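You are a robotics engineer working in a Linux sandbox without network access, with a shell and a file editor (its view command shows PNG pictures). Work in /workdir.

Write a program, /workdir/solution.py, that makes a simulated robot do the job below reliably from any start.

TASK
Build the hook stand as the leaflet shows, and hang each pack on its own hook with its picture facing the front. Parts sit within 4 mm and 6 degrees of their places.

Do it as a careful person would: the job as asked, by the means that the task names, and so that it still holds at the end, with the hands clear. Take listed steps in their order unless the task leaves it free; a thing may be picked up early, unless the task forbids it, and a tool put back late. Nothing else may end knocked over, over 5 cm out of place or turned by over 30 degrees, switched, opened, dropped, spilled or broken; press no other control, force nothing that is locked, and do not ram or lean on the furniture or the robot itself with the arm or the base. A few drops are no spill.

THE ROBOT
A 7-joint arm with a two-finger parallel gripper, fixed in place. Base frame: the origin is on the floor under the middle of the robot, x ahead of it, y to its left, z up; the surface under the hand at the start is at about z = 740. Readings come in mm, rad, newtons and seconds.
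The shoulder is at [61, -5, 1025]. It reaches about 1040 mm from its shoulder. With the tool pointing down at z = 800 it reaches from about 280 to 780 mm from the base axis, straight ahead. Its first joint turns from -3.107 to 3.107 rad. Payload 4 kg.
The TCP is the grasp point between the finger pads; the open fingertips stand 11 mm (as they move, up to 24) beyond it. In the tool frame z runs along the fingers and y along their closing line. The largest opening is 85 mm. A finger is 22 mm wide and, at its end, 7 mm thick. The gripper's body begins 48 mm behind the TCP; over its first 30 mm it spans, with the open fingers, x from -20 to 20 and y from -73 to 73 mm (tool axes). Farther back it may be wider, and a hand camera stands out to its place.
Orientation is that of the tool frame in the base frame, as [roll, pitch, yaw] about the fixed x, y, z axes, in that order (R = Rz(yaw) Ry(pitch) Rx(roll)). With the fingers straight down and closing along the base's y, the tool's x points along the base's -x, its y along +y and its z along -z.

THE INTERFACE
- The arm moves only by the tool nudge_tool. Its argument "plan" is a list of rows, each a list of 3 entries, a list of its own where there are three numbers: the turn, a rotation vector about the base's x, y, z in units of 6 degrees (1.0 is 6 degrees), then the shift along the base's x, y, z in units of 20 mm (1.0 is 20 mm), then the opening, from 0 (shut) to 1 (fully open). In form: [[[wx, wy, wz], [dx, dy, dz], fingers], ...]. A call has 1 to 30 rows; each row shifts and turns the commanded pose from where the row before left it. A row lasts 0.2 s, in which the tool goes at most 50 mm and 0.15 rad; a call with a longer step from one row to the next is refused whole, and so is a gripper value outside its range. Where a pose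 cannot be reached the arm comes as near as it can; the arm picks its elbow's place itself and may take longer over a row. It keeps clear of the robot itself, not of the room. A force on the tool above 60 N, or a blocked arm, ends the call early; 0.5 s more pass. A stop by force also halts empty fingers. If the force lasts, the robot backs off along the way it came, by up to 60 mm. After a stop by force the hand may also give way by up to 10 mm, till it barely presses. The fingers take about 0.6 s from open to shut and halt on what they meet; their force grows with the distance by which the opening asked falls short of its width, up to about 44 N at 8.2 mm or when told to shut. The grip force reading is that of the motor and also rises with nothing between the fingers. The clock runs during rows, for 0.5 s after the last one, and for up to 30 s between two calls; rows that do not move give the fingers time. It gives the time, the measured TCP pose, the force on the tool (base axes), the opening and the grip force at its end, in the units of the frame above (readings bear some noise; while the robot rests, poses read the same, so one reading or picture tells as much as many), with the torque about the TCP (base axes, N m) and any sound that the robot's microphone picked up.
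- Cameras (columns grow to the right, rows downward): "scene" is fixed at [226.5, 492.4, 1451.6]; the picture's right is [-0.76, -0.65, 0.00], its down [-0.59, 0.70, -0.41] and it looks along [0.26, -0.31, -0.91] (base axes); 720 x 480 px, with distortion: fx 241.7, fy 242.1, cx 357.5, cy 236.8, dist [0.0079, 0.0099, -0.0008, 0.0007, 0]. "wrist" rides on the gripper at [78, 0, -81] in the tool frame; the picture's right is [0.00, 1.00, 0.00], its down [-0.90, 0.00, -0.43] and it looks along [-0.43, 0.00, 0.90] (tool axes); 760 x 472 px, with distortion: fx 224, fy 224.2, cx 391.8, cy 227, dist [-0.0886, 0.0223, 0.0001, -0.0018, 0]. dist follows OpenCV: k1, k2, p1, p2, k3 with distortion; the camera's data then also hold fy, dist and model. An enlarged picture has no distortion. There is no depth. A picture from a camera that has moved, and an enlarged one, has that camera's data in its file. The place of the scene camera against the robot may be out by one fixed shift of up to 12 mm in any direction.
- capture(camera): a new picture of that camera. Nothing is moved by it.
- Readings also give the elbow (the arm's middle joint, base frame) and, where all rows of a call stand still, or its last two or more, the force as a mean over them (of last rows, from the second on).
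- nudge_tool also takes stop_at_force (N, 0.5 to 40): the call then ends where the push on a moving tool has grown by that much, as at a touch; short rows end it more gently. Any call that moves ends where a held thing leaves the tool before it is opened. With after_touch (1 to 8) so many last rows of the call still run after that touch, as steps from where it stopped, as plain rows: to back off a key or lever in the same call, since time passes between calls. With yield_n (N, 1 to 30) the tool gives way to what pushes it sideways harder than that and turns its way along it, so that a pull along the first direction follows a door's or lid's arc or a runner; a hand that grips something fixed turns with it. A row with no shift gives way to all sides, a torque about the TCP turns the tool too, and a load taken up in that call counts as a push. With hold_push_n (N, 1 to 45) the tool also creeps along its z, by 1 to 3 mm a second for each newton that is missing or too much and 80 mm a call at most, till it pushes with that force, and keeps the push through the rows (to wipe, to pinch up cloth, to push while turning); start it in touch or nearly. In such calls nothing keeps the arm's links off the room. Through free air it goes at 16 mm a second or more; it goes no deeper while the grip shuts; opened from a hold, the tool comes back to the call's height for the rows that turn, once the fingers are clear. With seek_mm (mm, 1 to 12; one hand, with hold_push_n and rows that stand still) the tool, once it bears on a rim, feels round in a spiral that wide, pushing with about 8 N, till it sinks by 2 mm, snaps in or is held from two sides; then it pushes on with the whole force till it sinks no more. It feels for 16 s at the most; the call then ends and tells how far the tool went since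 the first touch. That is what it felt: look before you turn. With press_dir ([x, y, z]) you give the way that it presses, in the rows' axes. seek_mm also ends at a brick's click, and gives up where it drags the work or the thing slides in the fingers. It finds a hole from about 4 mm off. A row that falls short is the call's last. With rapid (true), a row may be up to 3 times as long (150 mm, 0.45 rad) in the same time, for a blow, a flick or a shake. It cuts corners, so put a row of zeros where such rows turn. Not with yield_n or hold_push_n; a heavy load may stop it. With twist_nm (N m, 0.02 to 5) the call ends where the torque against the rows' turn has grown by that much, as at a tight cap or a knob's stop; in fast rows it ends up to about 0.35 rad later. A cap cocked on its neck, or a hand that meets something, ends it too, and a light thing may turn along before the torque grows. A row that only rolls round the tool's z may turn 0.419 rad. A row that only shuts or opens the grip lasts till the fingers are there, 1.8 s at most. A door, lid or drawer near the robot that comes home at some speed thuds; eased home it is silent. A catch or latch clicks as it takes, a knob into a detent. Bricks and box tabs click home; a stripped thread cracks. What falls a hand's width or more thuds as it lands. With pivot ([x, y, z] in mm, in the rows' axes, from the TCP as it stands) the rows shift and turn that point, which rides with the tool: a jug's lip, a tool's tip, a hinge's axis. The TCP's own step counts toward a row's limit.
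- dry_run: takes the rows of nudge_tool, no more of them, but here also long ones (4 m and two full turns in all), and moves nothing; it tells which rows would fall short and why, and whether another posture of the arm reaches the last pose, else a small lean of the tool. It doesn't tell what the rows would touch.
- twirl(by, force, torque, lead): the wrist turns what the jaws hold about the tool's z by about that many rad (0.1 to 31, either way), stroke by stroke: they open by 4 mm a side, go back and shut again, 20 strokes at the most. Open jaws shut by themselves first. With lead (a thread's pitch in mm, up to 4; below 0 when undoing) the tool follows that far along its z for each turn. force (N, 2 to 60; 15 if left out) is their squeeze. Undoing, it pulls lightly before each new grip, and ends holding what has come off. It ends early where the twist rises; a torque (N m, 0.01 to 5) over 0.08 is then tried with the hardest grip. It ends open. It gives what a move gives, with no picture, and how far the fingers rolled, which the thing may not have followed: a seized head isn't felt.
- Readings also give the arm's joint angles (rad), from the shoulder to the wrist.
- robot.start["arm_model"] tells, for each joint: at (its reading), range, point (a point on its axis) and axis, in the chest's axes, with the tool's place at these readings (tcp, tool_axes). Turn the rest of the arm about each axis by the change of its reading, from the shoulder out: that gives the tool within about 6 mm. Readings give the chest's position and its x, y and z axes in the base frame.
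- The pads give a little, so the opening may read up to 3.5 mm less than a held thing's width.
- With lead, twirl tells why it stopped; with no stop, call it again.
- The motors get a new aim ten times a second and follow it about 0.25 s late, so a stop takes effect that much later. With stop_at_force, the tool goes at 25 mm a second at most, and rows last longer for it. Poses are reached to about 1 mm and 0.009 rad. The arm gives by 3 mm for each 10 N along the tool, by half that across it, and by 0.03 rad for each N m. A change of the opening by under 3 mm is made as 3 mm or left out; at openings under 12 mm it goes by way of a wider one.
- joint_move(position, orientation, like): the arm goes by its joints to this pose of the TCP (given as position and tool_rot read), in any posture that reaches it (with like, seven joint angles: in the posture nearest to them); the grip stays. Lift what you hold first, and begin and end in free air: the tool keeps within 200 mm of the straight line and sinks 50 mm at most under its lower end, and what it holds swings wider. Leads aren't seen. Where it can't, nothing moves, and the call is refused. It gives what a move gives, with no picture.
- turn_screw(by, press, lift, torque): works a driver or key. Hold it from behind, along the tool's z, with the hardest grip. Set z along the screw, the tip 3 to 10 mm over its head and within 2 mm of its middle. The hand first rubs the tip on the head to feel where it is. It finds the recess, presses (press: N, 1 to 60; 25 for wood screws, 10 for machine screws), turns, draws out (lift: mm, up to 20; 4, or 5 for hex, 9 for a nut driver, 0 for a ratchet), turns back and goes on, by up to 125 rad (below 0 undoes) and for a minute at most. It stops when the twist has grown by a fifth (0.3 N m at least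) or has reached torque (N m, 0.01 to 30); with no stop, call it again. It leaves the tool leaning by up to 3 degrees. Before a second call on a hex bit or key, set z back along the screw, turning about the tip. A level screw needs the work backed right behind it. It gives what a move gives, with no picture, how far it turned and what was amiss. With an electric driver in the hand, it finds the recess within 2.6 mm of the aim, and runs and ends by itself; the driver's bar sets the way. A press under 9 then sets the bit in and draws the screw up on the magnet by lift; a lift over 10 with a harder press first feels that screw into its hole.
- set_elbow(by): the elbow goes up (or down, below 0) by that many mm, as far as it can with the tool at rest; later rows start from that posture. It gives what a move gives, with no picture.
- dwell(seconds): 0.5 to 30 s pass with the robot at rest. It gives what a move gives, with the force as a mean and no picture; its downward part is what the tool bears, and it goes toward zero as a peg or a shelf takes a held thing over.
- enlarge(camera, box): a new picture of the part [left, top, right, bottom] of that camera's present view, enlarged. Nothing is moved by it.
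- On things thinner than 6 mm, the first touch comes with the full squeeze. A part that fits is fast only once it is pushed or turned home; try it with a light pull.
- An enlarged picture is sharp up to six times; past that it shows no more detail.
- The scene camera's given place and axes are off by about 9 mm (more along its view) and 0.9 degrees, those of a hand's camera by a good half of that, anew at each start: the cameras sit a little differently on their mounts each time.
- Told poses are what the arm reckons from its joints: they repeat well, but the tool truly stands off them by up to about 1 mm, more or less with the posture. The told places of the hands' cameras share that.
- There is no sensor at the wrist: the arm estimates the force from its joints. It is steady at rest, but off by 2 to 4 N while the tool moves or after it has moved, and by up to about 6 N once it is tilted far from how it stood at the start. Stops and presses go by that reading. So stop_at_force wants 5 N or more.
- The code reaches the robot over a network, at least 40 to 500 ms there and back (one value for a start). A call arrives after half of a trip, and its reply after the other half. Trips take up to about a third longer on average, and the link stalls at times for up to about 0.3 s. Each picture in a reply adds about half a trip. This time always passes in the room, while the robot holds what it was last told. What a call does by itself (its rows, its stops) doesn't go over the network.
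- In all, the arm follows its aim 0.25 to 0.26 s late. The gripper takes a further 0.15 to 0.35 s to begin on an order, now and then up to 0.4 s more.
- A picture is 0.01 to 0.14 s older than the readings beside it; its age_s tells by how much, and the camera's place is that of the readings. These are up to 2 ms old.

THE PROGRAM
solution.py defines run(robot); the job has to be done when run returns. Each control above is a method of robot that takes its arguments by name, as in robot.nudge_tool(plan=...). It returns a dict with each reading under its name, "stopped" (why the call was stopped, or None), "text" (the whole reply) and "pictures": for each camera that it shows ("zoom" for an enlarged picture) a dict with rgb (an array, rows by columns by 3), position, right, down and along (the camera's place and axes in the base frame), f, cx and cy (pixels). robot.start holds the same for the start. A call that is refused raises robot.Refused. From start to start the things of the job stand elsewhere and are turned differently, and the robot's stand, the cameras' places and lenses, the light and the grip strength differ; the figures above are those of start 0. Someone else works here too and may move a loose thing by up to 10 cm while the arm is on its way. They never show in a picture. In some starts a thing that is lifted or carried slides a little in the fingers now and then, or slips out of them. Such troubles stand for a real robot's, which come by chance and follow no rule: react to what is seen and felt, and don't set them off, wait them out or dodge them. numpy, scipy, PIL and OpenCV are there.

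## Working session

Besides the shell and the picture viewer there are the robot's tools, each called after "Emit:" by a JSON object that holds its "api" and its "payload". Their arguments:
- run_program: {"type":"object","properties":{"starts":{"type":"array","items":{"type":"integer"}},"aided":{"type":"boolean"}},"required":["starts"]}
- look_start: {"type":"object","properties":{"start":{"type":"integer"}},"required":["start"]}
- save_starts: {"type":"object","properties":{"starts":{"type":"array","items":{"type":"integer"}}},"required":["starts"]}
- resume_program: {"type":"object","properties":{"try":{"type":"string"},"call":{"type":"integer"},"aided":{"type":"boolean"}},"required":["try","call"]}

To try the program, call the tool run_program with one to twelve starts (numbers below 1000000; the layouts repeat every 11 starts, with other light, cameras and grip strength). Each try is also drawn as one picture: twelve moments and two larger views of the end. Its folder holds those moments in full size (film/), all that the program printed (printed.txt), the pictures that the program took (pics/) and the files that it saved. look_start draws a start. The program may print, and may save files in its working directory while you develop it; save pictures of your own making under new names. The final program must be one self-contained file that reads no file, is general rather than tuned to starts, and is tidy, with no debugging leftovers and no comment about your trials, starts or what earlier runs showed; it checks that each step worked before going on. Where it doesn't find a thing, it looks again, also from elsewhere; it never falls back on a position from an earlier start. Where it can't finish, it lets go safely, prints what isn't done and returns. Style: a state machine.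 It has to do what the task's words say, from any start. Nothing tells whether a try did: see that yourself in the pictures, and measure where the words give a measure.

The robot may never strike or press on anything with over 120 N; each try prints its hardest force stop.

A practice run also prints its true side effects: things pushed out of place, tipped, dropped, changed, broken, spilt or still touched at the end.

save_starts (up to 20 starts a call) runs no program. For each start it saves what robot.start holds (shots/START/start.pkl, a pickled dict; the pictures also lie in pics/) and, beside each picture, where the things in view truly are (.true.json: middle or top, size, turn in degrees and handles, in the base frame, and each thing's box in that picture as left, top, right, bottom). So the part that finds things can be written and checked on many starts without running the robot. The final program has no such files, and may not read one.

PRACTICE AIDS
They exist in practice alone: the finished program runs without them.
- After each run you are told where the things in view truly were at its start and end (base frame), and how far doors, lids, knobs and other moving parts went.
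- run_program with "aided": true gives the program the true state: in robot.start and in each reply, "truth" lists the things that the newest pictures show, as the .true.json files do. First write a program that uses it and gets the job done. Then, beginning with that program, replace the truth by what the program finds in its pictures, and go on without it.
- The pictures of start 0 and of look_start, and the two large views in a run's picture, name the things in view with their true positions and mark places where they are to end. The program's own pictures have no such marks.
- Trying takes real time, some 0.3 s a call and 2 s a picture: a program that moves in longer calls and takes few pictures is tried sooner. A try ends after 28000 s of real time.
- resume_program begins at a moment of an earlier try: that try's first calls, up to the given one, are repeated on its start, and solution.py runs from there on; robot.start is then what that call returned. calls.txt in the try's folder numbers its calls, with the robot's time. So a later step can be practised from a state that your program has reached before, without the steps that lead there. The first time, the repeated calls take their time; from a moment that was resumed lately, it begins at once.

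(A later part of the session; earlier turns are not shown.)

```bash
cd /workdir && cat src/f_planner.py
```

```text
# -------------------------------------------------------------------------- planning

BACK_OFF = 70.0
CLEAR_HEIGHT = TABLE_Z + 195
LOW_HEIGHTS = TABLE_Z + np.array([45, 75, 125])  # what falls from higher up may bounce far
# Leans of the hand (degrees) for which there is room at the stand.
EASY_LEAN = {POST_KIND: 30, BAR_KIND: 30, HOOK_KIND: 40, PACK_KIND: 0}
SAFE_INLAND = 130.0  # how far from the edge of the bench a part is safe from rolling off
# Where a part may go: to a slot of the stand, or else to a pose on the bench; with a cost.
Goal = collections.namedtuple("Goal", "slot spot cost")
# A way to move a part: which twin of it is taken and by which grasp, where it goes, and the
# openings to take and to leave it with.
Plan = collections.namedtuple("Plan", "twin grasp slot spot take leave")
# The tool's poses before and after pushing a part along the bench.
Push = collections.namedtuple("Push", "start end")
PUSH_OPENING = 6.0
PUSHING_TIPS = Shape([(-11, 11, -10.5, 10.5, -20, 0)], spacing=5.0)
# What the hand is like on a journey: its opening, and a held body in the tool's frame.
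Cargo = collections.namedtuple("Cargo", "opening load")


def moving_bodies(tool, cargo):
    hand = hand_at(tool, cargo.opening)
    return [hand, Body(cargo.load.shape, tool @ cargo.load.pose)] if cargo.load else [hand]


def room(movers, obstacles, enough=12.0):
    """The least gap between the moving bodies and the obstacles or the bench top."""
    least = enough
    for mover in movers:
        lowest = mover.lowest
        least = min(least, lowest - TABLE_Z + 3)
        for obstacle in obstacles:
            if obstacle.highest > lowest - least:
                least = mover.clearance(obstacle, least)
            if least < 0:
                return least
    return least


def is_clear(path, cargo, obstacles, needed):
    def free(tools):
        return all(ease(tool) > -3 and room(moving_bodies(tool, cargo), obstacles, needed) >= needed
                   for tool in tools)
    return free(path[:1]) and free(subdivide(path, 16, 6))


def within_reach(tool, by_leaning):
    """The pose drawn toward the robot, or leaned outward, until the arm reaches it."""
    for _ in range(60):
        joints, stretch = posture(tool)
        if stretch < FULL_STRETCH - 4 and joints[5] < WRIST_BEND - 0.04:
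            break
        here = shift(*tool[:3, 3]) @ turn(Z_AXIS, bearing(tool[:3, 3]))
        tool = here @ (turn(Y_AXIS, -1) if by_leaning else shift(-4)) @ inverse(here) @ tool
    return tool


def shortfall(tool, cargo, height):
    return height - min(body.lowest for body in moving_bodies(tool, cargo))


def hoist(tool, cargo, obstacles, height, needed):
    """A free path from this pose up to where the hand and its load are above `height`."""
    ways = [(0, *way) for way in itertools.product((0, -0.4, 0.3), (False, True))]
    for back, slant, by_leaning in ways + [(50, 0, False), (100, 0, False)]:
        path = [tool, tool @ shift(z=-back)] if back else [tool]
        while len(path) < 16 and shortfall(path[-1], cargo, height) > 0.5:
            rise = min(25, shortfall(path[-1], cargo, height))
            step = shift(*slant * rise * outward(path[-1]), rise)
            path.append(within_reach(step @ path[-1], by_leaning))
        if is_clear(path, cargo, obstacles, needed):
            return path
    return None


def swings(start, end, cargo):
    """Yields ways between two poses on which the joints turn about evenly.

    With a load, the first keeps the tool on an arc round the robot, and so over the bench.
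    """
    first, last = posture(start)[0], posture(end)[0]
    count = math.ceil(max(gap(start, end)[0] / 35, np.abs(last - first).max() / 0.13, 1))
    steps = [(share, tool_at(first + share * (last - first)))
             for share in np.arange(1, count) / count]
    if cargo.load:
        here, there = (np.array([bearing(point), radius_of(point), point[2]])
                       for point in (start[:3, 3], end[:3, 3]))
        yield [shift(*around(*here + share * (there - here))[:3, 3] - tool[:3, 3]) @ tool
               for share, tool in steps]
    for inward in (0, 70, 150):
        yield [shift(*-inward * math.sin(math.pi * share) * outward(tool)) @ tool
               for share, tool in steps]


def crossing(start, end, cargo, obstacles, height, needed):
    """A free path between two raised poses that keeps every joint within its range."""
    for tools in swings(start, end, cargo):
        raised = [shift(z=max(0, shortfall(tool, cargo, height))) @ tool for tool in tools]
        path = [start, *(within_reach(tool, False) for tool in raised), end]
        if is_clear(path, cargo, obstacles, needed):
            return path
    return None


def route(start, end, cargo, obstacles, height=None):
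    """Three paths, up, across and down, that lead from one pose to another; or None.

    The way across lies above all things, unless another height is given.
    """
    height = height or max([CLEAR_HEIGHT]
                           + [body.highest + 12 for body in obstacles if body.shape is BAR])
    needed = min(room(moving_bodies(tool, cargo), obstacles, 9) for tool in (start, end)) - 1.5
    up, down = (hoist(tool, cargo, obstacles, height, needed)
                or hoist(tool, cargo, obstacles, height, min(needed, 1.5)) for tool in (start, end))
    across = up and down and crossing(up[-1], down[-1], cargo, obstacles, height, needed)
    return (up, across, down[::-1]) if across else None


def reach_margin(way, grasp):
    """How far inside its limits the arm stays when it takes a part along this way."""
    seat = way[-1] @ grasp.pose
    if seat[2, 2] > -0.45 or hand_at(seat, grasp.width + 2).lowest < TABLE_Z + 2:
        return -math.inf
    return min(ease(seat), ease(way[0] @ grasp.pose), ease(seat @ shift(z=-BACK_OFF)))


def reach_cost(way, grasp):
    margin = reach_margin(way, grasp)
    return 2 * max(0.0, 25 - margin) if margin > 0 else math.inf


def finger_room(part, way, grasp, obstacles):
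    """The opening with which the hand can take or leave the part there, and the gap it has."""
    seat, seated = way[-1] @ grasp.pose, Body(part.shape, way[-1])
    shut = [hand_at(pose @ grasp.pose, grasp.width + 2)
            for pose in [way[0], *subdivide(way, 12, 6)]]
    least, best = room(shut, obstacles, 6), (0.0, -math.inf)
    if least < 1.5:
        return best
    for spare in (22, 14, 8):
        opened = [hand_at(seat @ shift(z=-back), grasp.width + spare)
                  for back in np.linspace(0, BACK_OFF, 5)]
        free = min(least, room(opened, obstacles, 6), opened[0].clearance(seated, 6) + 1.5)
        if free > best[1] + 1:
            best = grasp.width + spare, free
        if free > least - 1:
            break
    return best


def lying(shape, rest):
    """The pose of a body in this attitude on the bench top, with its middle over the origin."""
    body = Body(shape, rest)
    return shift(*-body.middle[:2], TABLE_Z - body.lowest) @ rest


@contextlib.contextmanager
def supposing(part, pose):
    """Lets the part lie at this pose for the time being."""
    before, (part.pose, part.holder) = (part.pose, part.holder), (pose, None)
    yield
    part.pose, part.holder = before


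class Ground:
    """Where on the bench a part may lie; it keeps farther from tall and from urgent things."""

    def __init__(self, view, obstacles, known):
        self.view, self.bare = view, view.share("wood", TABLE_Z, [*obstacles, *known])
        shunned = [body for body in obstacles
                   if body.highest > TABLE_Z + 120 or getattr(body, "urgent", False)]
        self.distance = np.minimum(self._distance(obstacles), self._distance(shunned) / 3)
        top = cv2.morphologyEx(np.uint8(self.bare > 0.5), cv2.MORPH_CLOSE, np.ones((11, 11)))
        self.inland = MAP_CELL * cv2.distanceTransform(top, cv2.DIST_L2, 5)

    def _distance(self, bodies):
        free = np.ones(self.bare.shape, np.uint8)
        for body in bodies:
            cells = np.int32((body.corners[:, :2] - self.view.origin) / MAP_CELL)
            cv2.fillConvexPoly(free, cv2.convexHull(cells), 0)
        outside, inside = (cv2.distanceTransform(mask, cv2.DIST_L2, 5) for mask in (free, 1 - free))
        return MAP_CELL * (np.minimum(outside, 100) - inside)

    def bears(self, body):
        """Whether there is bench top, and nothing unknown, under and round the body."""
        rim = body.corners + 25 * unit((body.corners - body.middle) * [1, 1, 0])
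        points = [body.middle + share * (rim - body.middle) for share in (0, 0.4, 0.7, 1)]
        return self.view.look_up(self.bare, np.vstack(points)).min() > 0.5

    def stays_under(self, path, cargo):
        """Whether the load keeps over the bench top on this path."""
        safety = [self.safety(moving_bodies(tool, cargo)[1]) for tool in subdivide(path, 20, 10)]
        return min(safety) > 0.6 * min(safety[0], safety[-1])

    def safety(self, body, enough=SAFE_INLAND):
        """How far the body is from the edge of the bench and from unknown things."""
        return min(self.view.look_up(self.inland, body.middle[None])[0], enough)

    def spare(self, body):
        """How far the points of the body are from the obstacles, seen from above."""
        points = carry(body.pose, body.shape.points[::4])
        return np.minimum(self.view.look_up(self.distance, points), 40)


def pushing_poses(part, way):
    """Yields tool poses with the fingertips just behind the part, as seen along this way."""
    core, across = carry(part.pose, part.shape.core), np.cross(Z_AXIS, way)
    for lean, aside, roll, offset, height in itertools.product(
            (0, 20, 40, 55), span(60, 30), (180, 135, 225, 90, 270), (0, 7, -7), (3.5, 13.5)):
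        tool = turn(Z_AXIS, bearing(core) + aside) @ turn(Y_AXIS, -lean) @ turn(Z_AXIS, roll)
        tool = shift(*core + offset * across) @ tool @ POINT_DOWN
        tips = Body(PUSHING_TIPS, tool)
        tips.pose = shift(z=TABLE_Z + height - tips.lowest) @ tips.pose
        if part.lowest - 3 < tips.lowest < core[2] - 2:
            while (apart := tips.clearance(part, 5)) < 5:
                tips.pose = shift(*max(1, 5 - apart) * -way) @ tips.pose
            yield tips.pose @ shift(z=-fingertip(PUSH_OPENING))


class Planner:
    """Chooses grasps that suit both where a part is and where it has to go."""

    def __init__(self, bench):
        self.bench = bench

    def ground(self, part, view):
        return Ground(view, self.bench.bodies(part), self.bench.mapped)

    def way_in(self, part, slot, spot):
        """The poses that lead the part to a slot of the stand, or to a spot on the bench."""
        if slot is None:
            return [shift(z=25) @ spot, spot]
        return self.bench.way_to(self.bench.place(part.kind, slot), part.kind)

    def holds(self, part, held):
        """Yields the ways to hold the part, as (cost, twin, grasp, way out)."""
        kind, spare = part.kind, part.tries or abs(part.pose[2, 2]) < 0.98
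        for twin in kind.twins:
            if held:
                yield 0, twin, held._replace(pose=inverse(twin) @ held.pose), None
                continue
            way_out = [pose @ twin for pose in self.bench.way_out(part)]
            for extra, choice in ((0, kind.grasps), (40, kind.spare_grasps if spare else ())):
                for grasp in choice:
                    cost = extra + grasp.cost + reach_cost(way_out, grasp)
                    if cost < math.inf:
                        yield cost, twin, grasp, way_out

    def choose(self, part, goals, held=None, first_fit=False, wanted=lambda goal: True):
        """The best plan for one of the goals, or None.  `held` is a grasp already taken."""
        obstacles = self.bench.obstacles(part)
        loose = [body for body in obstacles if getattr(body, "holder", None) is None
                 and body is not self.bench.foot]
        holds = list(self.holds(part, held))
        ways = [self.way_in(part, goal.slot, goal.spot) for goal in goals]

        def can_rise(pose, grasp):
            cargo = Cargo(grasp.width, Body(part.shape, inverse(grasp.pose)))
            return hoist(pose @ grasp.pose, cargo, obstacles, CLEAR_HEIGHT, 1.5)

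        @functools.lru_cache(maxsize=None)
        def taking(index):
            _, _, grasp, way_out = holds[index]
            take, spare = (0, 6) if held else finger_room(part, way_out, grasp, obstacles)
            return take, spare if held or (spare > 1.5 and can_rise(way_out[0], grasp)) else 0

        @functools.lru_cache(maxsize=None)
        def usable(number):
            bodies = [Body(part.shape, pose) for pose in ways[number]]
            return room(bodies, loose) > 2 and wanted(goals[number])

        options = sorted((hold[0] + goals[number].cost + reach_cost(way, hold[2]), index, number)
                         for index, hold in enumerate(holds) for number, way in enumerate(ways))
        best, lowest = None, math.inf
        for cost, index, number in options:
            if cost >= lowest or (best and first_fit):
                break
            (_, twin, grasp, _), (take, spare) = holds[index], taking(index)
            if spare > 1.5 and usable(number):
                leave, free = finger_room(part, ways[number], grasp, obstacles)
                cost += 5 * (6 - spare) + 5 * (6 - free)
                if free > 1.5 and cost < lowest and can_rise(ways[number][0], grasp):
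                    best, lowest = Plan(twin, grasp, *goals[number][:2], take, leave), cost
        return best

    def fitting(self, part, held=None, first_fit=False):
        """A plan that takes the part straight to a place of the stand."""
        goals = [Goal(slot, None, 0) for slot in self.bench.free_slots(part)]
        return self.choose(part, goals, held, first_fit)

    def free_spots(self, part, rest, view):
        """Goals on bare stretches of the bench, with the part in this attitude."""
        ground, near = self.ground(part, view), bearing(self.bench.foot.middle)
        flat, spots = lying(part.shape, rest), []
        for angle in range(0, 360, 30):
            rated, turned = [], turn(Z_AXIS, angle) @ flat
            for offset, radius in grid(np.arange(-18, 46, 3), np.arange(380, 681, 25)):
                body = Body(part.shape, around(near + offset, radius, 0) @ turned)
                spare = ground.spare(body).min()
                if spare > 12 and body.distance_to(part) > 20 and ground.bears(body):
                    awkward = abs(offset) + abs(radius - 500) / 8 + 2 * max(0, near + offset - 75)
                    rated.append((4 * spare + ground.safety(body) - awkward, body.pose))
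            spots += itertools.islice(unlike(part.shape, rated, 45), 6)
        return [Goal(None, body.pose, 0.7 * (SAFE_INLAND - ground.safety(body)))
                for body in sorted(spots, key=lambda body: -body.rating)]

    def stopover(self, part, view, held=None):
        """A plan that sets the part down on a free spot from which it can go to its place."""
        def leads_on(goal):
            with supposing(part, goal.spot):
                return self.fitting(part, first_fit=True) is not None

        plans = (self.choose(part, self.free_spots(part, rest, view), held, wanted=leads_on)
                 for rest in part.kind.rests if self.bench.free_slots(part))
        return next(filter(None, plans), None)

    def can_right(self, part, rests, goal):
        """Whether the part could be taken from this goal and be left in one of these attitudes."""
        def suits(grasp, rest):
            hand = hand_at(lying(part.shape, rest) @ grasp.pose, grasp.width + 8)
            return hand.pose[2, 2] < -0.47 and hand.lowest > TABLE_Z + 2

        with supposing(part, goal.spot):
            return not rests or any(
                any(suits(grasp, rest) for rest in rests)
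                and finger_room(part, way_out, grasp, self.bench.obstacles(part))[1] > 3
                for _, _, grasp, way_out in self.holds(part, None))

    def set_down(self, part, view, held=None):
        """A plan that sets the part down on a free spot, as nearly upright as can be."""
        for rank, rest in enumerate(part.kind.rests):
            better = () if held else part.kind.rests[:rank]
            plan = self.choose(part, self.free_spots(part, rest, view), held,
                               wanted=functools.partial(self.can_right, part, better))
            if plan:
                return plan
        return None

    def lets_pass(self, part, ground, path, cargo):
        """Whether the part may be carried along this path, below the tops of things."""
        obstacles = self.bench.bodies(part) + self.bench.strangers
        return is_clear(path, cargo, obstacles, 18) and ground.stays_under(path, cargo)

    def low_route(self, part, ground, start, end, cargo):
        """A route from one spot of the bench to another that keeps the part low; or None."""
        for height in LOW_HEIGHTS:
            paths = route(start, end, cargo, self.bench.obstacles(part), height)
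            if paths and self.lets_pass(part, ground, paths[1], cargo):
                return paths
        return None

    def inland_route(self, part, ground, start, end, cargo):
        """A route on which the part leaves the edge of the bench as it rises; or None."""
        def merit(tool):
            safety = ground.safety(Body(part.shape, tool @ cargo.load.pose), 200)
            return safety - gap(start, tool)[0] / 4 - gap(tool, end)[0] / 8

        obstacles = self.bench.obstacles(part)
        above = shift(z=max(0, shortfall(start, cargo, CLEAR_HEIGHT))) @ start
        tops = [shift(*offset) @ above for offset in grid(span(150, 30), span(150, 30))]
        tops = sorted((top for top in tops if merit(top) > merit(above) + 15), key=merit)
        ups = [hoist(start, cargo, obstacles, height, 3) for height in LOW_HEIGHTS]
        for top, up in itertools.product(tops[::-1], filter(None, ups)):
            if self.lets_pass(part, ground, [top, up[-1]], cargo):
                paths = route(top, end, cargo, obstacles)
                return paths and (up + paths[0], *paths[1:])
        return None

    def drop_offs(self, part, view, cargo):
        """Yields tool poses, pointing down, that hold the part a little above a free spot."""
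        for goal in self.free_spots(part, POINT_DOWN @ cargo.load.pose, view):
            tool = goal.spot @ inverse(cargo.load.pose)
            path = [shift(z=shortfall(tool, cargo, TABLE_Z + height)) @ tool for height in (45, 5)]
            if is_clear(path, cargo, self.bench.obstacles(part), 5):
                yield path[0]

    def push(self, part, view):
        """A push that brings a part that cannot be taken to where there is more room for it."""
        obstacles, cargo = self.bench.obstacles(part), Cargo(PUSH_OPENING, None)
        ground = self.ground(part, view)

        def freedom(body):
            spare, far = ground.spare(body), abs(radius_of(body.middle) - 520)
            return (spare.min() + spare.mean() - max(0, far - 120)) / 2

        def brushing(pose):
            return room([Body(part.shape, shift(z=3) @ pose)], obstacles, 2)

        moves, now = [], freedom(part)
        futile = [push.end[:3, 3] - push.start[:3, 3] for place, push in part.pushes
                  if math.dist(place, part.middle) < 10]
        for angle in range(0, 360, 20):
            way = turn(Z_AXIS, angle)[:3, 0]
            if any(way @ unit(earlier) > 0.7 for earlier in futile):
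                continue
            for length in range(15, 181, 15):
                body = Body(part.shape, shift(*length * way) @ part.pose)
                if brushing(body.pose) < brushing(part.pose) - 1.5:
                    break
                if ground.bears(body):
                    moves.append((freedom(body) - now - length / 20, angle, length))

        @functools.lru_cache(maxsize=None)
        def starts(angle):
            free = (tool for tool in pushing_poses(part, turn(Z_AXIS, angle)[:3, 0])
                    if ease(tool) > 0 and is_clear([tool], cargo, [part], 4)
                    and is_clear([tool, tool @ shift(z=-BACK_OFF)], cargo, [*obstacles, part], 2))
            return list(itertools.islice(free, 12))

        for _, angle, length in sorted((move for move in moves if move[0] > 0), reverse=True):
            for start in starts(angle):
                end = shift(*(length + 7) * turn(Z_AXIS, angle)[:3, 0]) @ start
                above = [tool @ shift(z=-BACK_OFF) for tool in (start, end)]
                if (is_clear([start, end, above[1]], cargo, obstacles, 2) and
                        all(hoist(tool, cargo, obstacles, CLEAR_HEIGHT, 2) for tool in above)):
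                    return Push(start, end)
        return None

    def making_room(self, part, view):
        """The part to set aside so that the hand may get at this one, and the plan for that."""
        def leeway(other):
            return part.clearance(other, 200) - 0.9 * (other.highest - part.lowest)

        bench = self.bench
        near = [body for body in bench.bodies(part) if body in bench.parts and leeway(body) < 10]
        for other in sorted(near, key=leeway):
            while bench.borne_by(other):
                other = min(bench.borne_by(other), key=leeway)
            plan = other is not part and self.set_down(other, view)
            if plan:
                return other, plan
        return None

    def easy_grasps(self, parts):
        """Grasps of these parts that leave room at the stand and, on the block, can be had."""
        kind = parts[0].kind
        easy = [grasp for grasp in kind.grasps if abs(grasp.lean) <= EASY_LEAN[kind]]
        for way in [self.bench.way_out(part) for part in parts if part.holder]:
            ways = [[pose @ twin for pose in way] for twin in kind.twins]
            easy = [grasp for grasp in easy if any(reach_margin(way, grasp) > 3 for way in ways)]
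        return sorted(easy, key=lambda grasp: grasp.cost)

    def reach_test(self):
        """A test of whether the arm reaches all places of a stand on a foot at some pose."""
        places = []
        for step in self.bench.steps[::-1]:
            kind, easy = step[0].kind, self.easy_grasps(step)
            drawn = [self.bench.drawn_place(kind, slot) for slot in range(len(step))]
            places += [(shift(*kind.way_in[0]) @ place, place, easy) for place in drawn if easy]

        def test(foot, margin):
            return all(any(reach_margin([foot @ before, foot @ place], grasp) > margin
                           for grasp in easy) for before, place, easy in places)
        return test

    def foot_goal(self, obstacles):
        """The nearest free pose of the foot at which the whole stand is well within reach."""
        foot, in_reach = self.bench.foot, self.reach_test()
        moves = sorted(grid(np.arange(6, 121, 6), span(60, 20), span(16, 4)),
                       key=lambda move: move[0] + abs(move[1]) / 20 + 2 * abs(move[2]))
        for margin, (distance, aside, spin) in itertools.product((18, 8), moves):
            back = -distance * turn(Z_AXIS, bearing(foot.middle) + aside)[:3, 0]
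            goal = shift(*back) @ foot.pose @ turn(Z_AXIS, spin)
            if in_reach(goal, margin) and not self.in_the_way(goal, obstacles):
                return goal
        return None

    def in_the_way(self, goal, obstacles):
        """The obstacles that the foot would brush on its way to this pose."""
        foot = self.bench.foot
        sweep = [Body(FOOT, pose) for pose in subdivide([foot.pose, goal], 15, 6)]
        return [other for other in obstacles
                if min(body.clearance(other, 6) for body in sweep) < foot.clearance(other, 6) - 0.5]

    def drag(self, goal):
        """A plan that takes the socket that is farther from its goal there.

        The foot swings about its other socket meanwhile.
        """
        foot = self.bench.foot
        now, then = (carry(pose, [socket[:3, 3] for socket in SOCKETS])
                     for pose in (foot.pose, goal))
        obstacles = self.bench.bodies(foot)
        for end in np.argsort(-np.linalg.norm(then - now, axis=1)):
            along = (then[end] - now[1 - end]) * (2 * end - 1)
            spot = shift(*then[end]) @ turn(Z_AXIS, math.degrees(math.atan2(along[1], along[0])))
            spot = spot @ inverse(SOCKETS[end])
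            for grasp in sorted(FOOT_KIND.grasps, key=lambda grasp: grasp.cost):
                if (grasp.pose[0, 3] > 0) == end and reach_margin([spot, foot.pose], grasp) > 3:
                    (take, spare), (leave, free) = (finger_room(foot, [pose], grasp, obstacles)
                                                    for pose in (foot.pose, spot))
                    if min(spare, free) > 1.5:
                        return Plan(UPRIGHT, grasp, None, spot, take, leave)
        return None

    def straddle(self):
        """A plan that puts the open fingers astride the fitted bar, between two hooks."""
        bar, place = self.bench.bar, self.bench.place(BAR_KIND, 0)
        for grasp in sorted(BETWEEN_HOOKS, key=lambda one: one.cost + reach_cost([place], one)):
            opening, free = finger_room(bar, [place], grasp, self.bench.bodies(bar))
            if free > 1.5 and reach_margin([place], grasp) > 3:
                return Plan(UPRIGHT, grasp, 0, None, opening, opening)
        return None


def viewpoints(body, camera_place, start, obstacles, retry=0):
    """Poses that give the hand camera a good view of the body, the best first, with the sight.

    For each retry the order is a different one.
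    """
    rated, now, chance = [], posture(start)[0], np.random.default_rng(retry)
    points = carry(body.pose, body.shape.points[::8])
    for roll, lean, aside, farther in itertools.product(
            (180, 135, 225, 90, 270, 50, 310), (-20, 0, 20, 40), (0, -0.5, 0.5), (0, 40, 90)):
        tool = turn(Z_AXIS, bearing(body.middle)) @ turn(Y_AXIS, -lean) @ turn(Z_AXIS, roll)
        tool = tool @ POINT_DOWN
        sight = tool[:3, :3] @ unit(np.array([-0.14, aside, 1]))
        eye = body.middle - (max(200, 2.0 * body.shape.radius) + farther) * sight
        tool[:3, 3] = eye - tool[:3, :3] @ camera_place[:3, 3]
        if ease(tool) > 8 and sight[2] < -0.7:
            cost = (15 * np.abs(posture(tool)[0] - now).max() + farther / 4 + abs(lean) / 4
                    + 10 * abs(aside) + (chance.uniform(0, 50) if retry else 0))
            if body.shape is PACK:
                cost += 200 * max(0, 0.5 - abs(body.pose[:3, 1] @ sight))
            hidden = np.any([other.blocks(eye, points) for other in obstacles
                             if other is not body], axis=0)
            rated.append((cost + 150 * hidden.mean(), tool, sight))
    for _, tool, sight in sorted(rated, key=lambda view: view[0]):
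        hand = hand_at(tool, FULL_OPENING)
        if hand.lowest > TABLE_Z + 122 and room([hand], obstacles, 25) >= 25:
            yield tool, sight
```

```bash
cd /workdir && cat src/g_job.py
```

```text
# --------------------------------------------------------------------- state machine

State = enum.Enum("State", """CALIBRATE FIND_FOOT SURVEY SEEK SET_FOOT CHOOSE PUSH APPROACH GRIP
                           CARRY INSERT SET_DOWN UNLOAD RELEASE VERIFY STRAIGHTEN REVIEW PARK
                           DONE""")
# How far things are sought from where they should be: shifts (mm) and turns (degrees).
ON_BENCH = [(8, 8, 0, 0, 0, 5), (30, 30, 0, 0, 0, 12)]
ON_STAND = [(6, 6, 0, 0, 0, 2), (30, 30, 0, 0, 0, 6)]
BAR_SWAY = [(2, 3, 0, 0, 0, 1)]
JUST_TAKEN = [(2, 1, 1, 0.5, 1, 0.5), (9, 1, 1, 0.5, 1, 0.5)]
IN_HAND = [(slide, 1, slide, 0.5, swing, 0.5)
           for slide, swing in ((2, 2), (7, 5), (22, 3), (14, 18), (5, 5))]
FAR_IN_HAND = [(35, 1, 35, 0.5, 60, 0.5), (5, 2, 5, 4, 5, 4)]
ALONG_THE_BAR = [(95, 1, 45, 0.5, 3, 0.5), (5, 2, 5, 4, 5, 4)]
# Shifts of the way in, one for each attempt with the same hold.
DITHERS = [(0, 0, 0), (0, 0, 0), (1, 1, 2), (-1, -1, -2), (1, -1, -1), (-1, 1, 1)]
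# Where the bench is looked at from: bearings from the foot's, radius and height.
SURVEYS = [((26, 0, -28), 440, 1270), ((-14, 14, 40), 420, 1160), ((20, -10, -45), 520, 1200)]
CLEAR_SIGHTING = 0.63
FREE_AIR = 1130.0  # the height from which the arm may move by its joints
TRIES_PER_PART = 15
TROUBLES_IN_ALL = 30


def overview(direction, radius=440, height=1270):
    place = around(min(direction, LEFTMOST_HIGH), radius, height)
    return place @ turn(Y_AXIS, -10) @ HALF_TURN @ POINT_DOWN


def retreat(path, tool):
    """The poses of the path that the tool has passed, the latest first."""
    left = gap(tool, path[-1])[0]
    return [path[0], *(pose for pose in path[1:] if gap(pose, path[-1])[0] > left)][::-1]


class Job:
    """Each state is a method that does one step, checks it and names the next state."""

    def __init__(self, robot):
        self.robot = robot
        self.arm = Arm(robot)
        self.camera = Camera(robot, self.arm)
        self.bench = Bench()
        self.planner = Planner(self.bench)
        self.direction = 0.0  # the bearing round which the bench is surveyed
        self.view = None  # the latest map of the bench
        self.first_view, self.first_poses = None, {}
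        self.keep_out = []  # where something unknown may lie
        self.part = self.plan = None  # what is being worked on, and how
        self.load = None  # the held part, in the tool's frame
        self.misses = 0  # attempts that failed with the present hold
        self.troubles = 0
        self.straightened = False

    def run(self):
        state = State.CALIBRATE
        while state is not State.DONE:
            try:
                state = getattr(self, state.name.lower())()
            except (Trouble, self.robot.Refused, ValueError, cv2.error) as trouble:
                print(f"{state.name}: {trouble}")
                state = self.recover(state, trouble)
        undone = [part.name for part in self.bench.parts if not part.home]
        print("Not in place: " + ", ".join(undone) if undone else "The stand is complete.")

    def recover(self, state, trouble):
        self.troubles += 1
        self.keep_out = []
        self.bench.doubt()
        if self.part and not isinstance(trouble, Moved):
            self.part.tries += 1
            self.misses += 2
        if state is State.PARK:
            return State.DONE
        if self.troubles > TROUBLES_IN_ALL:
            return State.PARK
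        if state in (State.FIND_FOOT, State.CALIBRATE):
            return state if self.troubles < 4 else State.PARK
        return State.SURVEY

    # Moving.

    @property
    def cargo(self):
        return Cargo(self.arm.opening, self.load)

    def obstacles(self):
        if self.load:
            return self.bench.obstacles(self.part)
        return self.bench.bodies() + self.keep_out

    def go(self, poses, **options):
        """Moves the tool and makes sure that a held part came along."""
        arrived = self.arm.move(poses, **options) if len(poses) else True
        if self.load:
            self.part.pose = self.arm.pose @ self.load.pose
            if not self.gripping():
                self.load = None
                self.part.lose()
                raise Trouble(f"the {self.part.name} has left the fingers")
        return arrived

    def gripping(self):
        grasp = self.plan.grasp
        return max(grasp.width - 5, grasp.ask + 0.6) < self.arm.width < grasp.width + 3

    def paths_to(self, target):
        return route(self.arm.aim, target, self.cargo, self.obstacles())

    def travel(self, target, watch=False, paths=None):
        """Goes up, across and down; with `watch` it looks at the bench before going down."""
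        paths = paths or self.paths_to(target)
        if not paths:
            raise Trouble("no free way")
        up, across, down = paths
        arrived = self.go(up[1:] + across[1:])
        if self.arm.askew and self.arm.pose[2, 3] > FREE_AIR:
            self.arm.unwind(across[-1])
        if self.arm.askew:
            self.arm.raise_elbow()
        if not arrived:
            raise Trouble("stopped on the way")
        if watch:
            self.watch()
        if not self.go(down[1:], guard=15, settle=3):
            self.go(retreat(down, self.arm.pose))
            raise Trouble("stopped on the way down")

    # Looking.

    def measure(self, thing, frame, freedoms, picture, enough=1.0):
        """The best fit of the thing's outline; the farther off it is, the better it has to be."""
        best = thing
        for freedom in freedoms:
            found = locate(best, frame, freedom, [picture], self.bench.bodies(thing), rivals=6)
            if best is thing or found.merit > best.merit + 0.13 * min(found.distance_to(best), 8):
                best = found
            if best.rating > enough:
                break
        return best

    def measure_at_rest(self, thing, picture):
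        if thing.holder:
            pivot = thing.pose @ shift(*thing.kind.pivot)
            return self.measure(thing, pivot, [thing.kind.play], picture)
        return self.measure(thing, shift(*thing.middle), ON_BENCH, picture)

    def measure_in_hand(self, freedoms, margin=14, enough=1.0):
        pads = self.arm.pose @ shift(z=fingertip(self.plan.grasp.width) - 12)
        picture = self.camera.close_up(self.part.corners, margin)
        return self.measure(self.part, pads, freedoms, picture, enough)

    def measure_load(self, freedoms=IN_HAND):
        """Measures how the part sits in the fingers; returns how far it has slid."""
        part, found = self.part, self.measure_in_hand(freedoms)
        if found.rating < CLEAR_SIGHTING:
            found = self.measure_in_hand(FAR_IN_HAND, margin=50)
        if found.rating < CLEAR_SIGHTING and part.kind is BAR_KIND:
            found = self.measure_in_hand(ALONG_THE_BAR, margin=50)
        if found.rating < CLEAR_SIGHTING:
            raise Trouble(f"cannot make out the {part.name} in the fingers")
        slid = found.distance_to(part)
        part.pose, self.load.pose = found.pose, inverse(self.arm.pose) @ found.pose
        return slid

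    def has_arrived(self, place, enough):
        """Whether the part is at this place, going by the arm and by what can still be seen."""
        if np.linalg.norm(self.part.offset_from(place)) > 5:
            return False
        found = self.measure_in_hand(IN_HAND[:2], enough=enough)
        allowed = 5 if found.rating > 0.8 else 8
        return found.rating > enough and found.distance_to(self.part) < allowed

    def measure_stand(self):
        foot, picture = self.bench.foot, self.camera.close_up(self.bench.foot.corners)
        found = self.measure(foot, shift(*foot.middle), ON_STAND, picture)
        if found.rating < CLEAR_SIGHTING:
            raise Moved("the foot is not where it was")
        self.bench.move(foot, found.pose)

    def measure_play(self):
        """Takes the stand to be where its bar shows it, which sways a little on the posts."""
        foot, bar = self.bench.foot, self.bench.bar
        found = self.measure(bar, shift(*bar.middle), BAR_SWAY, self.camera.close_up(bar.corners))
        if found.rating > CLEAR_SIGHTING and found.distance_to(bar) < 6:
            self.bench.move(foot, found.pose @ inverse(bar.pose) @ foot.pose)

    def on_view(self, thing, picture):
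        """Whether the picture shows enough of the thing to judge where it is."""
        length = sum(outline.weights.sum()
                     for outline in outlines(thing, [picture], self.bench.bodies(thing)))
        return length > 2.5 * thing.shape.radius and picture.inside(picture.project(thing.middle))

    def standing_free(self):
        """The things that stand by themselves and can be told from afar."""
        return [thing for thing in self.bench.things if thing.kind.patch and not thing.holder
                and not (self.load and thing is self.part)]

    def watch(self):
        """Makes sure that the things in view still stand where they did."""
        picture = self.camera.wide()
        for thing in self.standing_free():
            if thing.pose is not None and self.on_view(thing, picture):
                found = self.measure(thing, shift(*thing.middle), ON_BENCH[:1], picture)
                if found.rating < 0.55 or gap(found.pose, thing.pose)[0] > 6:
                    raise Moved(f"the {thing.name} is not where it was")

    def find(self, thing):
        """Finds a thing in the latest map; True if it is there."""
        bench = self.bench
        if thing.pose is not None:
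            found = locate(thing, shift(*thing.middle), ON_BENCH[0], self.view.pictures,
                           bench.bodies(thing))
            if found.rating > 0.62:
                if gap(found.pose, thing.pose)[0] > 4:
                    bench.move(thing, found.pose)
                return True
        others = [body for body in bench.bodies(thing) if not bench.holds(thing, body)]
        found = search(thing, self.view, others)
        if not found:
            return False
        if thing is bench.block and thing.pose is None:
            for part, seat in zip(bench.posts + bench.hooks, BLOCK_HOLES + BLOCK_RAIL):
                part.pose, part.holder = found.pose @ seat, thing
            thing.pose = found.pose
        bench.move(thing, found.pose)
        thing.facing_known = thing.kind is not PACK_KIND
        return True

    def take_stock(self):
        """Notes which parts the latest map shows and, if it shows them all, what else it does."""
        bench = self.bench
        bench.mapped = [Body(part.shape, part.pose) for part in bench.parts
                        if part.pose is not None and not (self.load and part is self.part)]
        if len(bench.mapped) == len(bench.parts):
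            bench.strangers = strangers(self.view, bench.bodies())

    def close_ups(self, thing, count=3):
        """Yields pictures of the thing, each from another side."""
        self.arm.opening = FULL_OPENING
        taken = []
        for tool, sight in viewpoints(thing, self.camera.place, self.arm.aim, self.obstacles(),
                                      self.part.searches):
            if all(sight @ other < 0.85 for other in taken) and self.paths_to(tool):
                self.travel(tool)
                yield self.camera.close_up(thing.corners, 25)
                taken.append(sight)
                if len(taken) == count:
                    return

    def read_facing(self, pack, picture):
        """Turns the pack's pose so that its picture is at the front; True if it was not."""
        front = faces_front(pack, picture, self.bench.bodies(pack), self.bench.white)
        pack.facing_known |= front is not None
        if front is False:
            pack.pose = pack.pose @ HALF_TURN
        return front is False

    def inspect_pack(self, pack):
        for picture in self.close_ups(pack):
            found = self.measure_at_rest(pack, picture)
            if found.rating < CLEAR_SIGHTING:
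                pack.lose()
                raise Trouble(f"the {pack.name} is not where it was")
            pack.pose = found.pose
            self.read_facing(pack, picture)
            if pack.facing_known:
                pack.searches = 0
                return
        pack.searches += 1
        raise Trouble(f"cannot tell which way the {pack.name} faces")

    def confirm(self, part, pictures, slack=1.0):
        """Looks at a part that was put somewhere, until it is seen to sit there well."""
        bench, seen = self.bench, False
        for picture in pictures:
            found = self.measure_at_rest(part, picture)
            if found.rating < CLEAR_SIGHTING:
                continue
            seen, part.pose = True, found.pose
            if not part.holder:
                return
            if not bench.sits_well(part, slack):
                self.measure_stand()
                part.pose = found.pose
            if part.kind is PACK_KIND:
                self.read_facing(part, picture)
            if bench.sits_well(part, slack):
                part.home, part.doubtful = True, False
                if part.kind is not HOOK_KIND:
                    part.pose = bench.place(part.kind, part.slot)
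                return
        part.home = False
        if not seen:
            part.lose()
        raise Trouble(f"the {part.name} is not as it was put")

    # Handling.

    def hover_over(self, thing, plan):
        """Brings the open hand near its grasp and measures the thing from there."""
        self.arm.opening = plan.take
        self.travel(thing.pose @ plan.grasp.pose @ shift(z=-BACK_OFF), watch=True)
        picture = self.camera.close_up(thing.corners, 20)
        found = self.measure_at_rest(thing, picture)
        if found.rating < CLEAR_SIGHTING or gap(found.pose, thing.pose)[0] > 10:
            if thing is self.part:
                thing.lose()
            raise Trouble(f"the {thing.name} is not where it was")
        self.bench.move(thing, found.pose)
        return picture

    def take(self, thing):
        """Shuts the fingers on the thing; where that fails, the hand draws back."""
        grasp = self.plan.grasp
        seat = thing.pose @ grasp.pose
        self.go([seat @ shift(z=-BACK_OFF)], step=15, settle=0)
        if self.go([seat], step=8, guard=10):
            self.arm.set_opening(grasp.ask)
            if self.gripping() and thing.kind is PACK_KIND:
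                self.arm.tighten(PACK_SQUEEZE)
            if self.gripping():
                return
        self.let_go(self.plan.take)
        raise Trouble(f"could not take hold of the {thing.name}")

    def let_go(self, opening):
        self.arm.set_opening(opening)
        self.load = None
        self.go([self.arm.aim @ shift(z=-20), self.arm.aim @ shift(z=-BACK_OFF)], step=12, settle=3)

    def adopt(self, plan):
        """Takes up a plan; from now on the part is known by the twin that the plan uses."""
        self.plan = plan
< truncated lines 337-362 >
...3))
                self.camera.place = inverse(pads.pose) @ self.camera.place
                return State.FIND_FOOT
        raise Trouble("cannot make out the fingers")

    def find_foot(self):
        start = bearing(self.arm.pose[:3, 3])
        for direction in sorted(range(-130, 81, 30), key=lambda angle: abs(angle - start)):
            self.travel(overview(direction))
            picture = self.camera.wide()
            found = search(self.bench.foot, TopView([picture], white_of([picture])), [])
            if found:
                self.bench.foot.pose, self.direction = found.pose, bearing(found.middle)
                return State.SURVEY
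        raise Trouble("the foot is nowhere to be seen")

    def survey(self):
        """Finds the things that stand free, looking from further places while one is missing."""
        bench, pictures = self.bench, []
        self.arm.opening = self.arm.opening if self.load else FULL_OPENING
        missing = [thing for thing in self.standing_free()
                   if thing.pose is not None or not self.first_view]
        for offsets, radius, height in SURVEYS:
            for offset in offsets:
                self.travel(overview(self.direction + offset, radius, height))
                pictures.append(self.camera.wide())
            bench.white = white_of(pictures)
            self.view = TopView(pictures, bench.white)
            missing = [thing for thing in missing if not self.find(thing)]
            bench.leaflets = bench.leaflets or search_leaflets(self.view, bench.bodies())
            if not missing:
                break
        for thing in missing:
            if thing in bench.parts:
                thing.lose()
            elif thing.pose is None:
                raise Trouble(f"the {thing.name} is nowhere to be seen")
        if not self.first_view:
            self.first_view = self.view
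            self.first_poses = {part: part.pose for part in bench.parts}
        self.take_stock()
        return State.CHOOSE

    def seek(self):
        """Looks closely for a lost part, at its place and wherever the bench has changed."""
        part, bench, best = self.part, self.bench, None
        changes = Changes(self.view, self.first_view, Body(part.shape, self.first_poses[part]))
        known = [other for other in bench.parts if other.pose is not None]
        places, half = bench.open_places(part), 0.8 * part.shape.radius + 8
        spots = [place.middle for place in places
                 if part.lost_at is not None and math.dist(place.middle, part.lost_at) < 60][:1]
        colour = "foreign" if part.searches % 2 else part.colour
        spots += itertools.islice(changes.spots(colour, known, part.shape.radius),
                                  4 + 2 * min(part.searches, 2))
        for spot in spots:
            self.keep_out = [Body(Shape([(-half, half) * 3], spacing=8), shift(*spot))]
            pictures = list(self.close_ups(self.keep_out[0]))
            found = pictures and identify(part, spot, pictures, bench.bodies(), changes, places)
            if found and (best is None or found.rating > best.rating):
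                best = found
                if best.rating > 0.68:
                    break
        self.keep_out = []
        if not best:
            part.tries, part.searches = part.tries + 2, part.searches + 1
            raise Trouble(f"the {part.name} is nowhere to be seen")
        part.pose, part.urgent, part.searches = best.pose, True, 0
        self.take_stock()
        if not part.facing_known:
            self.inspect_pack(part)
        bench.settle(part)
        return State.CHOOSE

    def set_foot(self):
        """Draws the foot nearer by its sockets, since the stand would be out of reach."""
        foot, planner = self.bench.foot, self.planner
        self.part = None
        foot.tries += 1
        others, loose = self.bench.bodies(foot), [self.bench.bar, *self.bench.packs]
        goal = planner.foot_goal(others)
        if goal is None:
            return self.clear_way(planner.foot_goal(self.bench.bodies(foot, *loose)), others)
        self.first_view = None
        for _ in SOCKETS:
            self.plan = planner.drag(goal)
            if not self.plan:
                break
            self.hover_over(foot, self.plan)
            self.take(foot)
            self.go([self.plan.spot @ self.plan.grasp.pose], step=5, guard=25)
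            self.bench.move(foot, laid_flat(self.arm.pose @ inverse(self.plan.grasp.pose)))
            self.let_go(self.plan.leave)
            self.measure_stand()
        return State.SURVEY

    def clear_way(self, goal, others):
        """Plans to set aside a part that keeps the foot from this goal."""
        for self.part in self.planner.in_the_way(goal, others) if goal is not None else ():
            plan = self.planner.set_down(self.part, self.view)
            if plan:
                return self.adopt(plan)
        return State.CHOOSE

    def choose(self):
        """Takes the next part in the leaflet's order and plans its move."""
        bench, planner = self.bench, self.planner
        if self.load:
            return self.replan()
        for self.part in bench.parts:
            if self.part.pose is None and self.part.tries < TRIES_PER_PART:
                return State.SEEK
        if bench.to_review():
            return State.REVIEW
        if (not any(part.holder is bench.foot for part in bench.parts) and bench.foot.tries < 3
                and not planner.reach_test()(bench.foot.pose, 6)):
            return State.SET_FOOT
        due = [part for part in bench.parts
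               if not part.home and part.pose is not None and part.tries < TRIES_PER_PART]
        # Packs go from the middle, while there is room beside that hook.
        due.sort(key=lambda part: (part.slot != 1, part.tries, radius_of(part.middle)))
        groups = [[part] for part in due if part.urgent]
        groups += [[part for part in due if part in step and bench.free_slots(part)]
                   for step in bench.steps]
        for group in groups:
            state = self.plan_for(group)
            if state:
                return state
        self.part = None
        return State.PARK if due or self.straightened else State.STRAIGHTEN

    def plan_for(self, group):
        """Plans the simplest move that gets one of the parts on; None where there is none."""
        planner, parts = self.planner, [part for part in group if not self.bench.borne_by(part)]
        for self.part in parts:
            if not self.part.facing_known:
                self.inspect_pack(self.part)
            plan = planner.fitting(self.part)
            if plan:
                return self.adopt(plan)
        for detour, self.part in itertools.product((planner.stopover, planner.set_down), parts):
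            plan = detour(self.part, self.view)
            if plan:
                self.part.tries += 1
                return self.adopt(plan)
        for self.part in parts:
            self.plan = not self.part.holder and planner.push(self.part, self.view)
            if self.plan:
                return State.PUSH
        for part in group:
            aside = planner.making_room(part, self.view)
            if aside:
                part.tries, part.urgent, self.part = part.tries + 1, True, aside[0]
                return self.adopt(aside[1])
        return None

    def replan(self):
        """Plans anew for the part as it now sits in the fingers."""
        part, planner = self.part, self.planner
        held = self.plan.grasp._replace(pose=inverse(self.load.pose))
        plan = ((self.misses < len(DITHERS) and planner.fitting(part, held))
                or planner.stopover(part, self.view, held)
                or planner.set_down(part, self.view, held))
        return self.adopt(plan) if plan else State.UNLOAD

    def push(self):
        """Pushes a part that cannot be taken out into the open, where it is sought anew."""
        start, end = self.plan
        self.part.tries += 1
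        self.part.pushes.append((self.part.middle, self.plan))
        self.arm.opening = PUSH_OPENING
        self.travel(start @ shift(z=-BACK_OFF), watch=True)
        if self.go([start], step=8, guard=8):
            self.go([end], step=4, guard=6)
            self.go([shift(*4 * unit(start[:3, 3] - end[:3, 3])) @ self.arm.aim], settle=0)
        self.let_go(PUSH_OPENING)
        self.part.lose()
        return State.SURVEY

    def approach(self):
        part = self.part
        picture = self.hover_over(part, self.plan)
        if part.kind is PACK_KIND and self.read_facing(part, picture):
            part.tries += 1
            return State.CHOOSE
        way_out, obstacles = self.bench.way_out(part), self.bench.obstacles(part)
        if finger_room(part, way_out, self.plan.grasp, obstacles)[1] < 0.5:
            part.tries += 1
            return State.CHOOSE
        return State.GRIP

    def grip(self):
        """Takes the part, looks how it sits in the fingers, and lifts it clear."""
        part, astray = self.part, False
        self.take(part)
        self.load, self.misses = Body(part.shape, inverse(self.plan.grasp.pose)), 0
        part.pose = self.arm.pose @ self.load.pose
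        with contextlib.suppress(Trouble):  # the stand may be in the way; it is measured again
            astray = self.measure_load(JUST_TAKEN) > 10
        way = [pose @ inverse(self.load.pose) for pose in self.bench.way_out(part)]
        if not self.go(way[-2::-1], step=8, guard=14):
            self.go(way[-1:], step=8, guard=14)
            self.let_go(self.plan.take)
            raise Trouble(f"the {part.name} does not come free")
        part.holder, part.home, part.urgent = None, False, False
        return State.CHOOSE if astray else State.CARRY

    def carry(self):
        """Takes the part to its goal so that, should it slip, it is likely to stay on the bench."""
        target, to_bench = self.way_in()[0] @ inverse(self.load.pose), self.plan.slot is None
        ground = self.planner.ground(self.part, self.view)
        journey = self.part, ground, self.arm.aim, target, self.cargo
        low = to_bench and self.planner.low_route(*journey)
        self.travel(target, watch=not low, paths=low or self.planner.inland_route(*journey))
        return State.SET_DOWN if to_bench else State.INSERT

    def insert(self):
        """Measures part and place, leads the part in gently and checks that it has arrived."""
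        part, kind, bench = self.part, self.part.kind, self.bench
        slid = self.measure_load()
        if slid > 10:
            self.misses += 1
            return State.CHOOSE
        self.measure_stand()
        if kind is HOOK_KIND:
            self.measure_play()
        way, dither = self.way_in(), shift(*bench.foot.pose[:3, :3] @ DITHERS[self.misses])
        tools = [dither @ pose @ inverse(self.load.pose) for pose in way]
        self.go(tools[:1], step=10)
        self.go([tool for tool in tools[1:-1] for _ in range(3)]
                + [shift(z=-kind.press) @ tools[-1]], step=6, guard=kind.guard, settle=3)
        # The stand hides much of the part now; a hold that has stood a first attempt is trusted.
        if self.has_arrived(way[-1], 0.45 if self.misses and slid < 3 else 0.56):
            return State.RELEASE
        print(f"INSERT: the {part.name} did not go in")
        part.tries += 1
        self.misses += 1
        back = [tool for tool in retreat(tools, self.arm.pose) for _ in range(2)]
        if not self.go(back, step=6, guard=10):
            return State.RELEASE  # it is wedged in its place, and settles once it is free
        return State.INSERT if self.misses < len(DITHERS) else State.CHOOSE

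    def set_down(self):
        """Lowers the part onto the bench; where it cannot be made out, until it touches."""
        try:
            depth = 2
            if self.measure_load() > 10 and self.misses < 2 * len(DITHERS):
                self.misses += 1
                return State.CHOOSE
        except Trouble:
            depth = 15
        above, down = (pose @ inverse(self.load.pose) for pose in self.way_in())
        self.go([above], step=10, settle=0)
        self.go([shift(z=-depth) @ down], step=2.5, guard=6, settle=3)
        return State.RELEASE

    def unload(self):
        """Puts down a part for which there is no plan; it is then sought as it has come to lie."""
        part = self.part
        tools = self.planner.drop_offs(part, self.view, self.cargo)
        with contextlib.suppress(Trouble, StopIteration):
            self.travel(next(tool for tool in tools if self.paths_to(tool)))
        if self.load:
            self.arm.move([shift(z=TABLE_Z - part.lowest) @ self.arm.aim], step=2.5, guard=6)
            self.let_go(self.plan.grasp.width + 16)
        part.tries += 1
        part.lose()
        return State.SURVEY

    def release(self):
        part = self.part
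        part.pose = self.way_in()[-1]
        if self.plan.slot is not None:
            part.slot, part.holder, self.straightened = self.plan.slot, self.bench.foot, False
        self.let_go(self.plan.leave)
        return State.VERIFY

    def verify(self):
        """Looks whether the part has stayed where it was put."""
        first = self.camera.close_up(self.part.corners, 20)
        self.confirm(self.part, itertools.chain([first], self.close_ups(self.part, 2)))
        return State.CHOOSE

    def straighten(self):
        """Eases the bar back with a finger, for the packs draw the posts forward in their play."""
        bench = self.bench
        plan = all(part.home for part in bench.parts) and self.planner.straddle()
        if plan:
            self.arm.opening = plan.take
            self.travel(bench.place(BAR_KIND, 0) @ plan.grasp.pose @ shift(z=-BACK_OFF))
            self.measure_stand()
            seat = bench.place(BAR_KIND, 0) @ plan.grasp.pose
            touch, pushed = (shift(*bench.foot.pose[:3, 1] * (plan.take / 2 - 4 + y)) @ seat
                             for y in (-5, 5.5))
            self.go([seat @ shift(z=-BACK_OFF)], step=15, settle=0)
            if self.go([seat], step=8, guard=10):
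                self.go([blend(seat, touch, 0.5), pushed], step=1.5, guard=8)
                self.go([touch], step=0.6, settle=0)
                self.go([seat], step=3, settle=0)
            self.let_go(plan.take)
        self.straightened = True
        bench.doubt()
        return State.CHOOSE

    def review(self):
        """Looks once more at a part that was in its place."""
        self.part = self.bench.to_review()[0]
        self.confirm(self.part, self.close_ups(self.part), slack=1.75)
        return State.CHOOSE

    def park(self):
        """Puts down what is still held and takes the hand away."""
        if self.load:
            self.unload()
        self.travel(overview(bearing(self.arm.pose[:3, 3])))
        return State.DONE


def run(robot):
    Job(robot).run()
```

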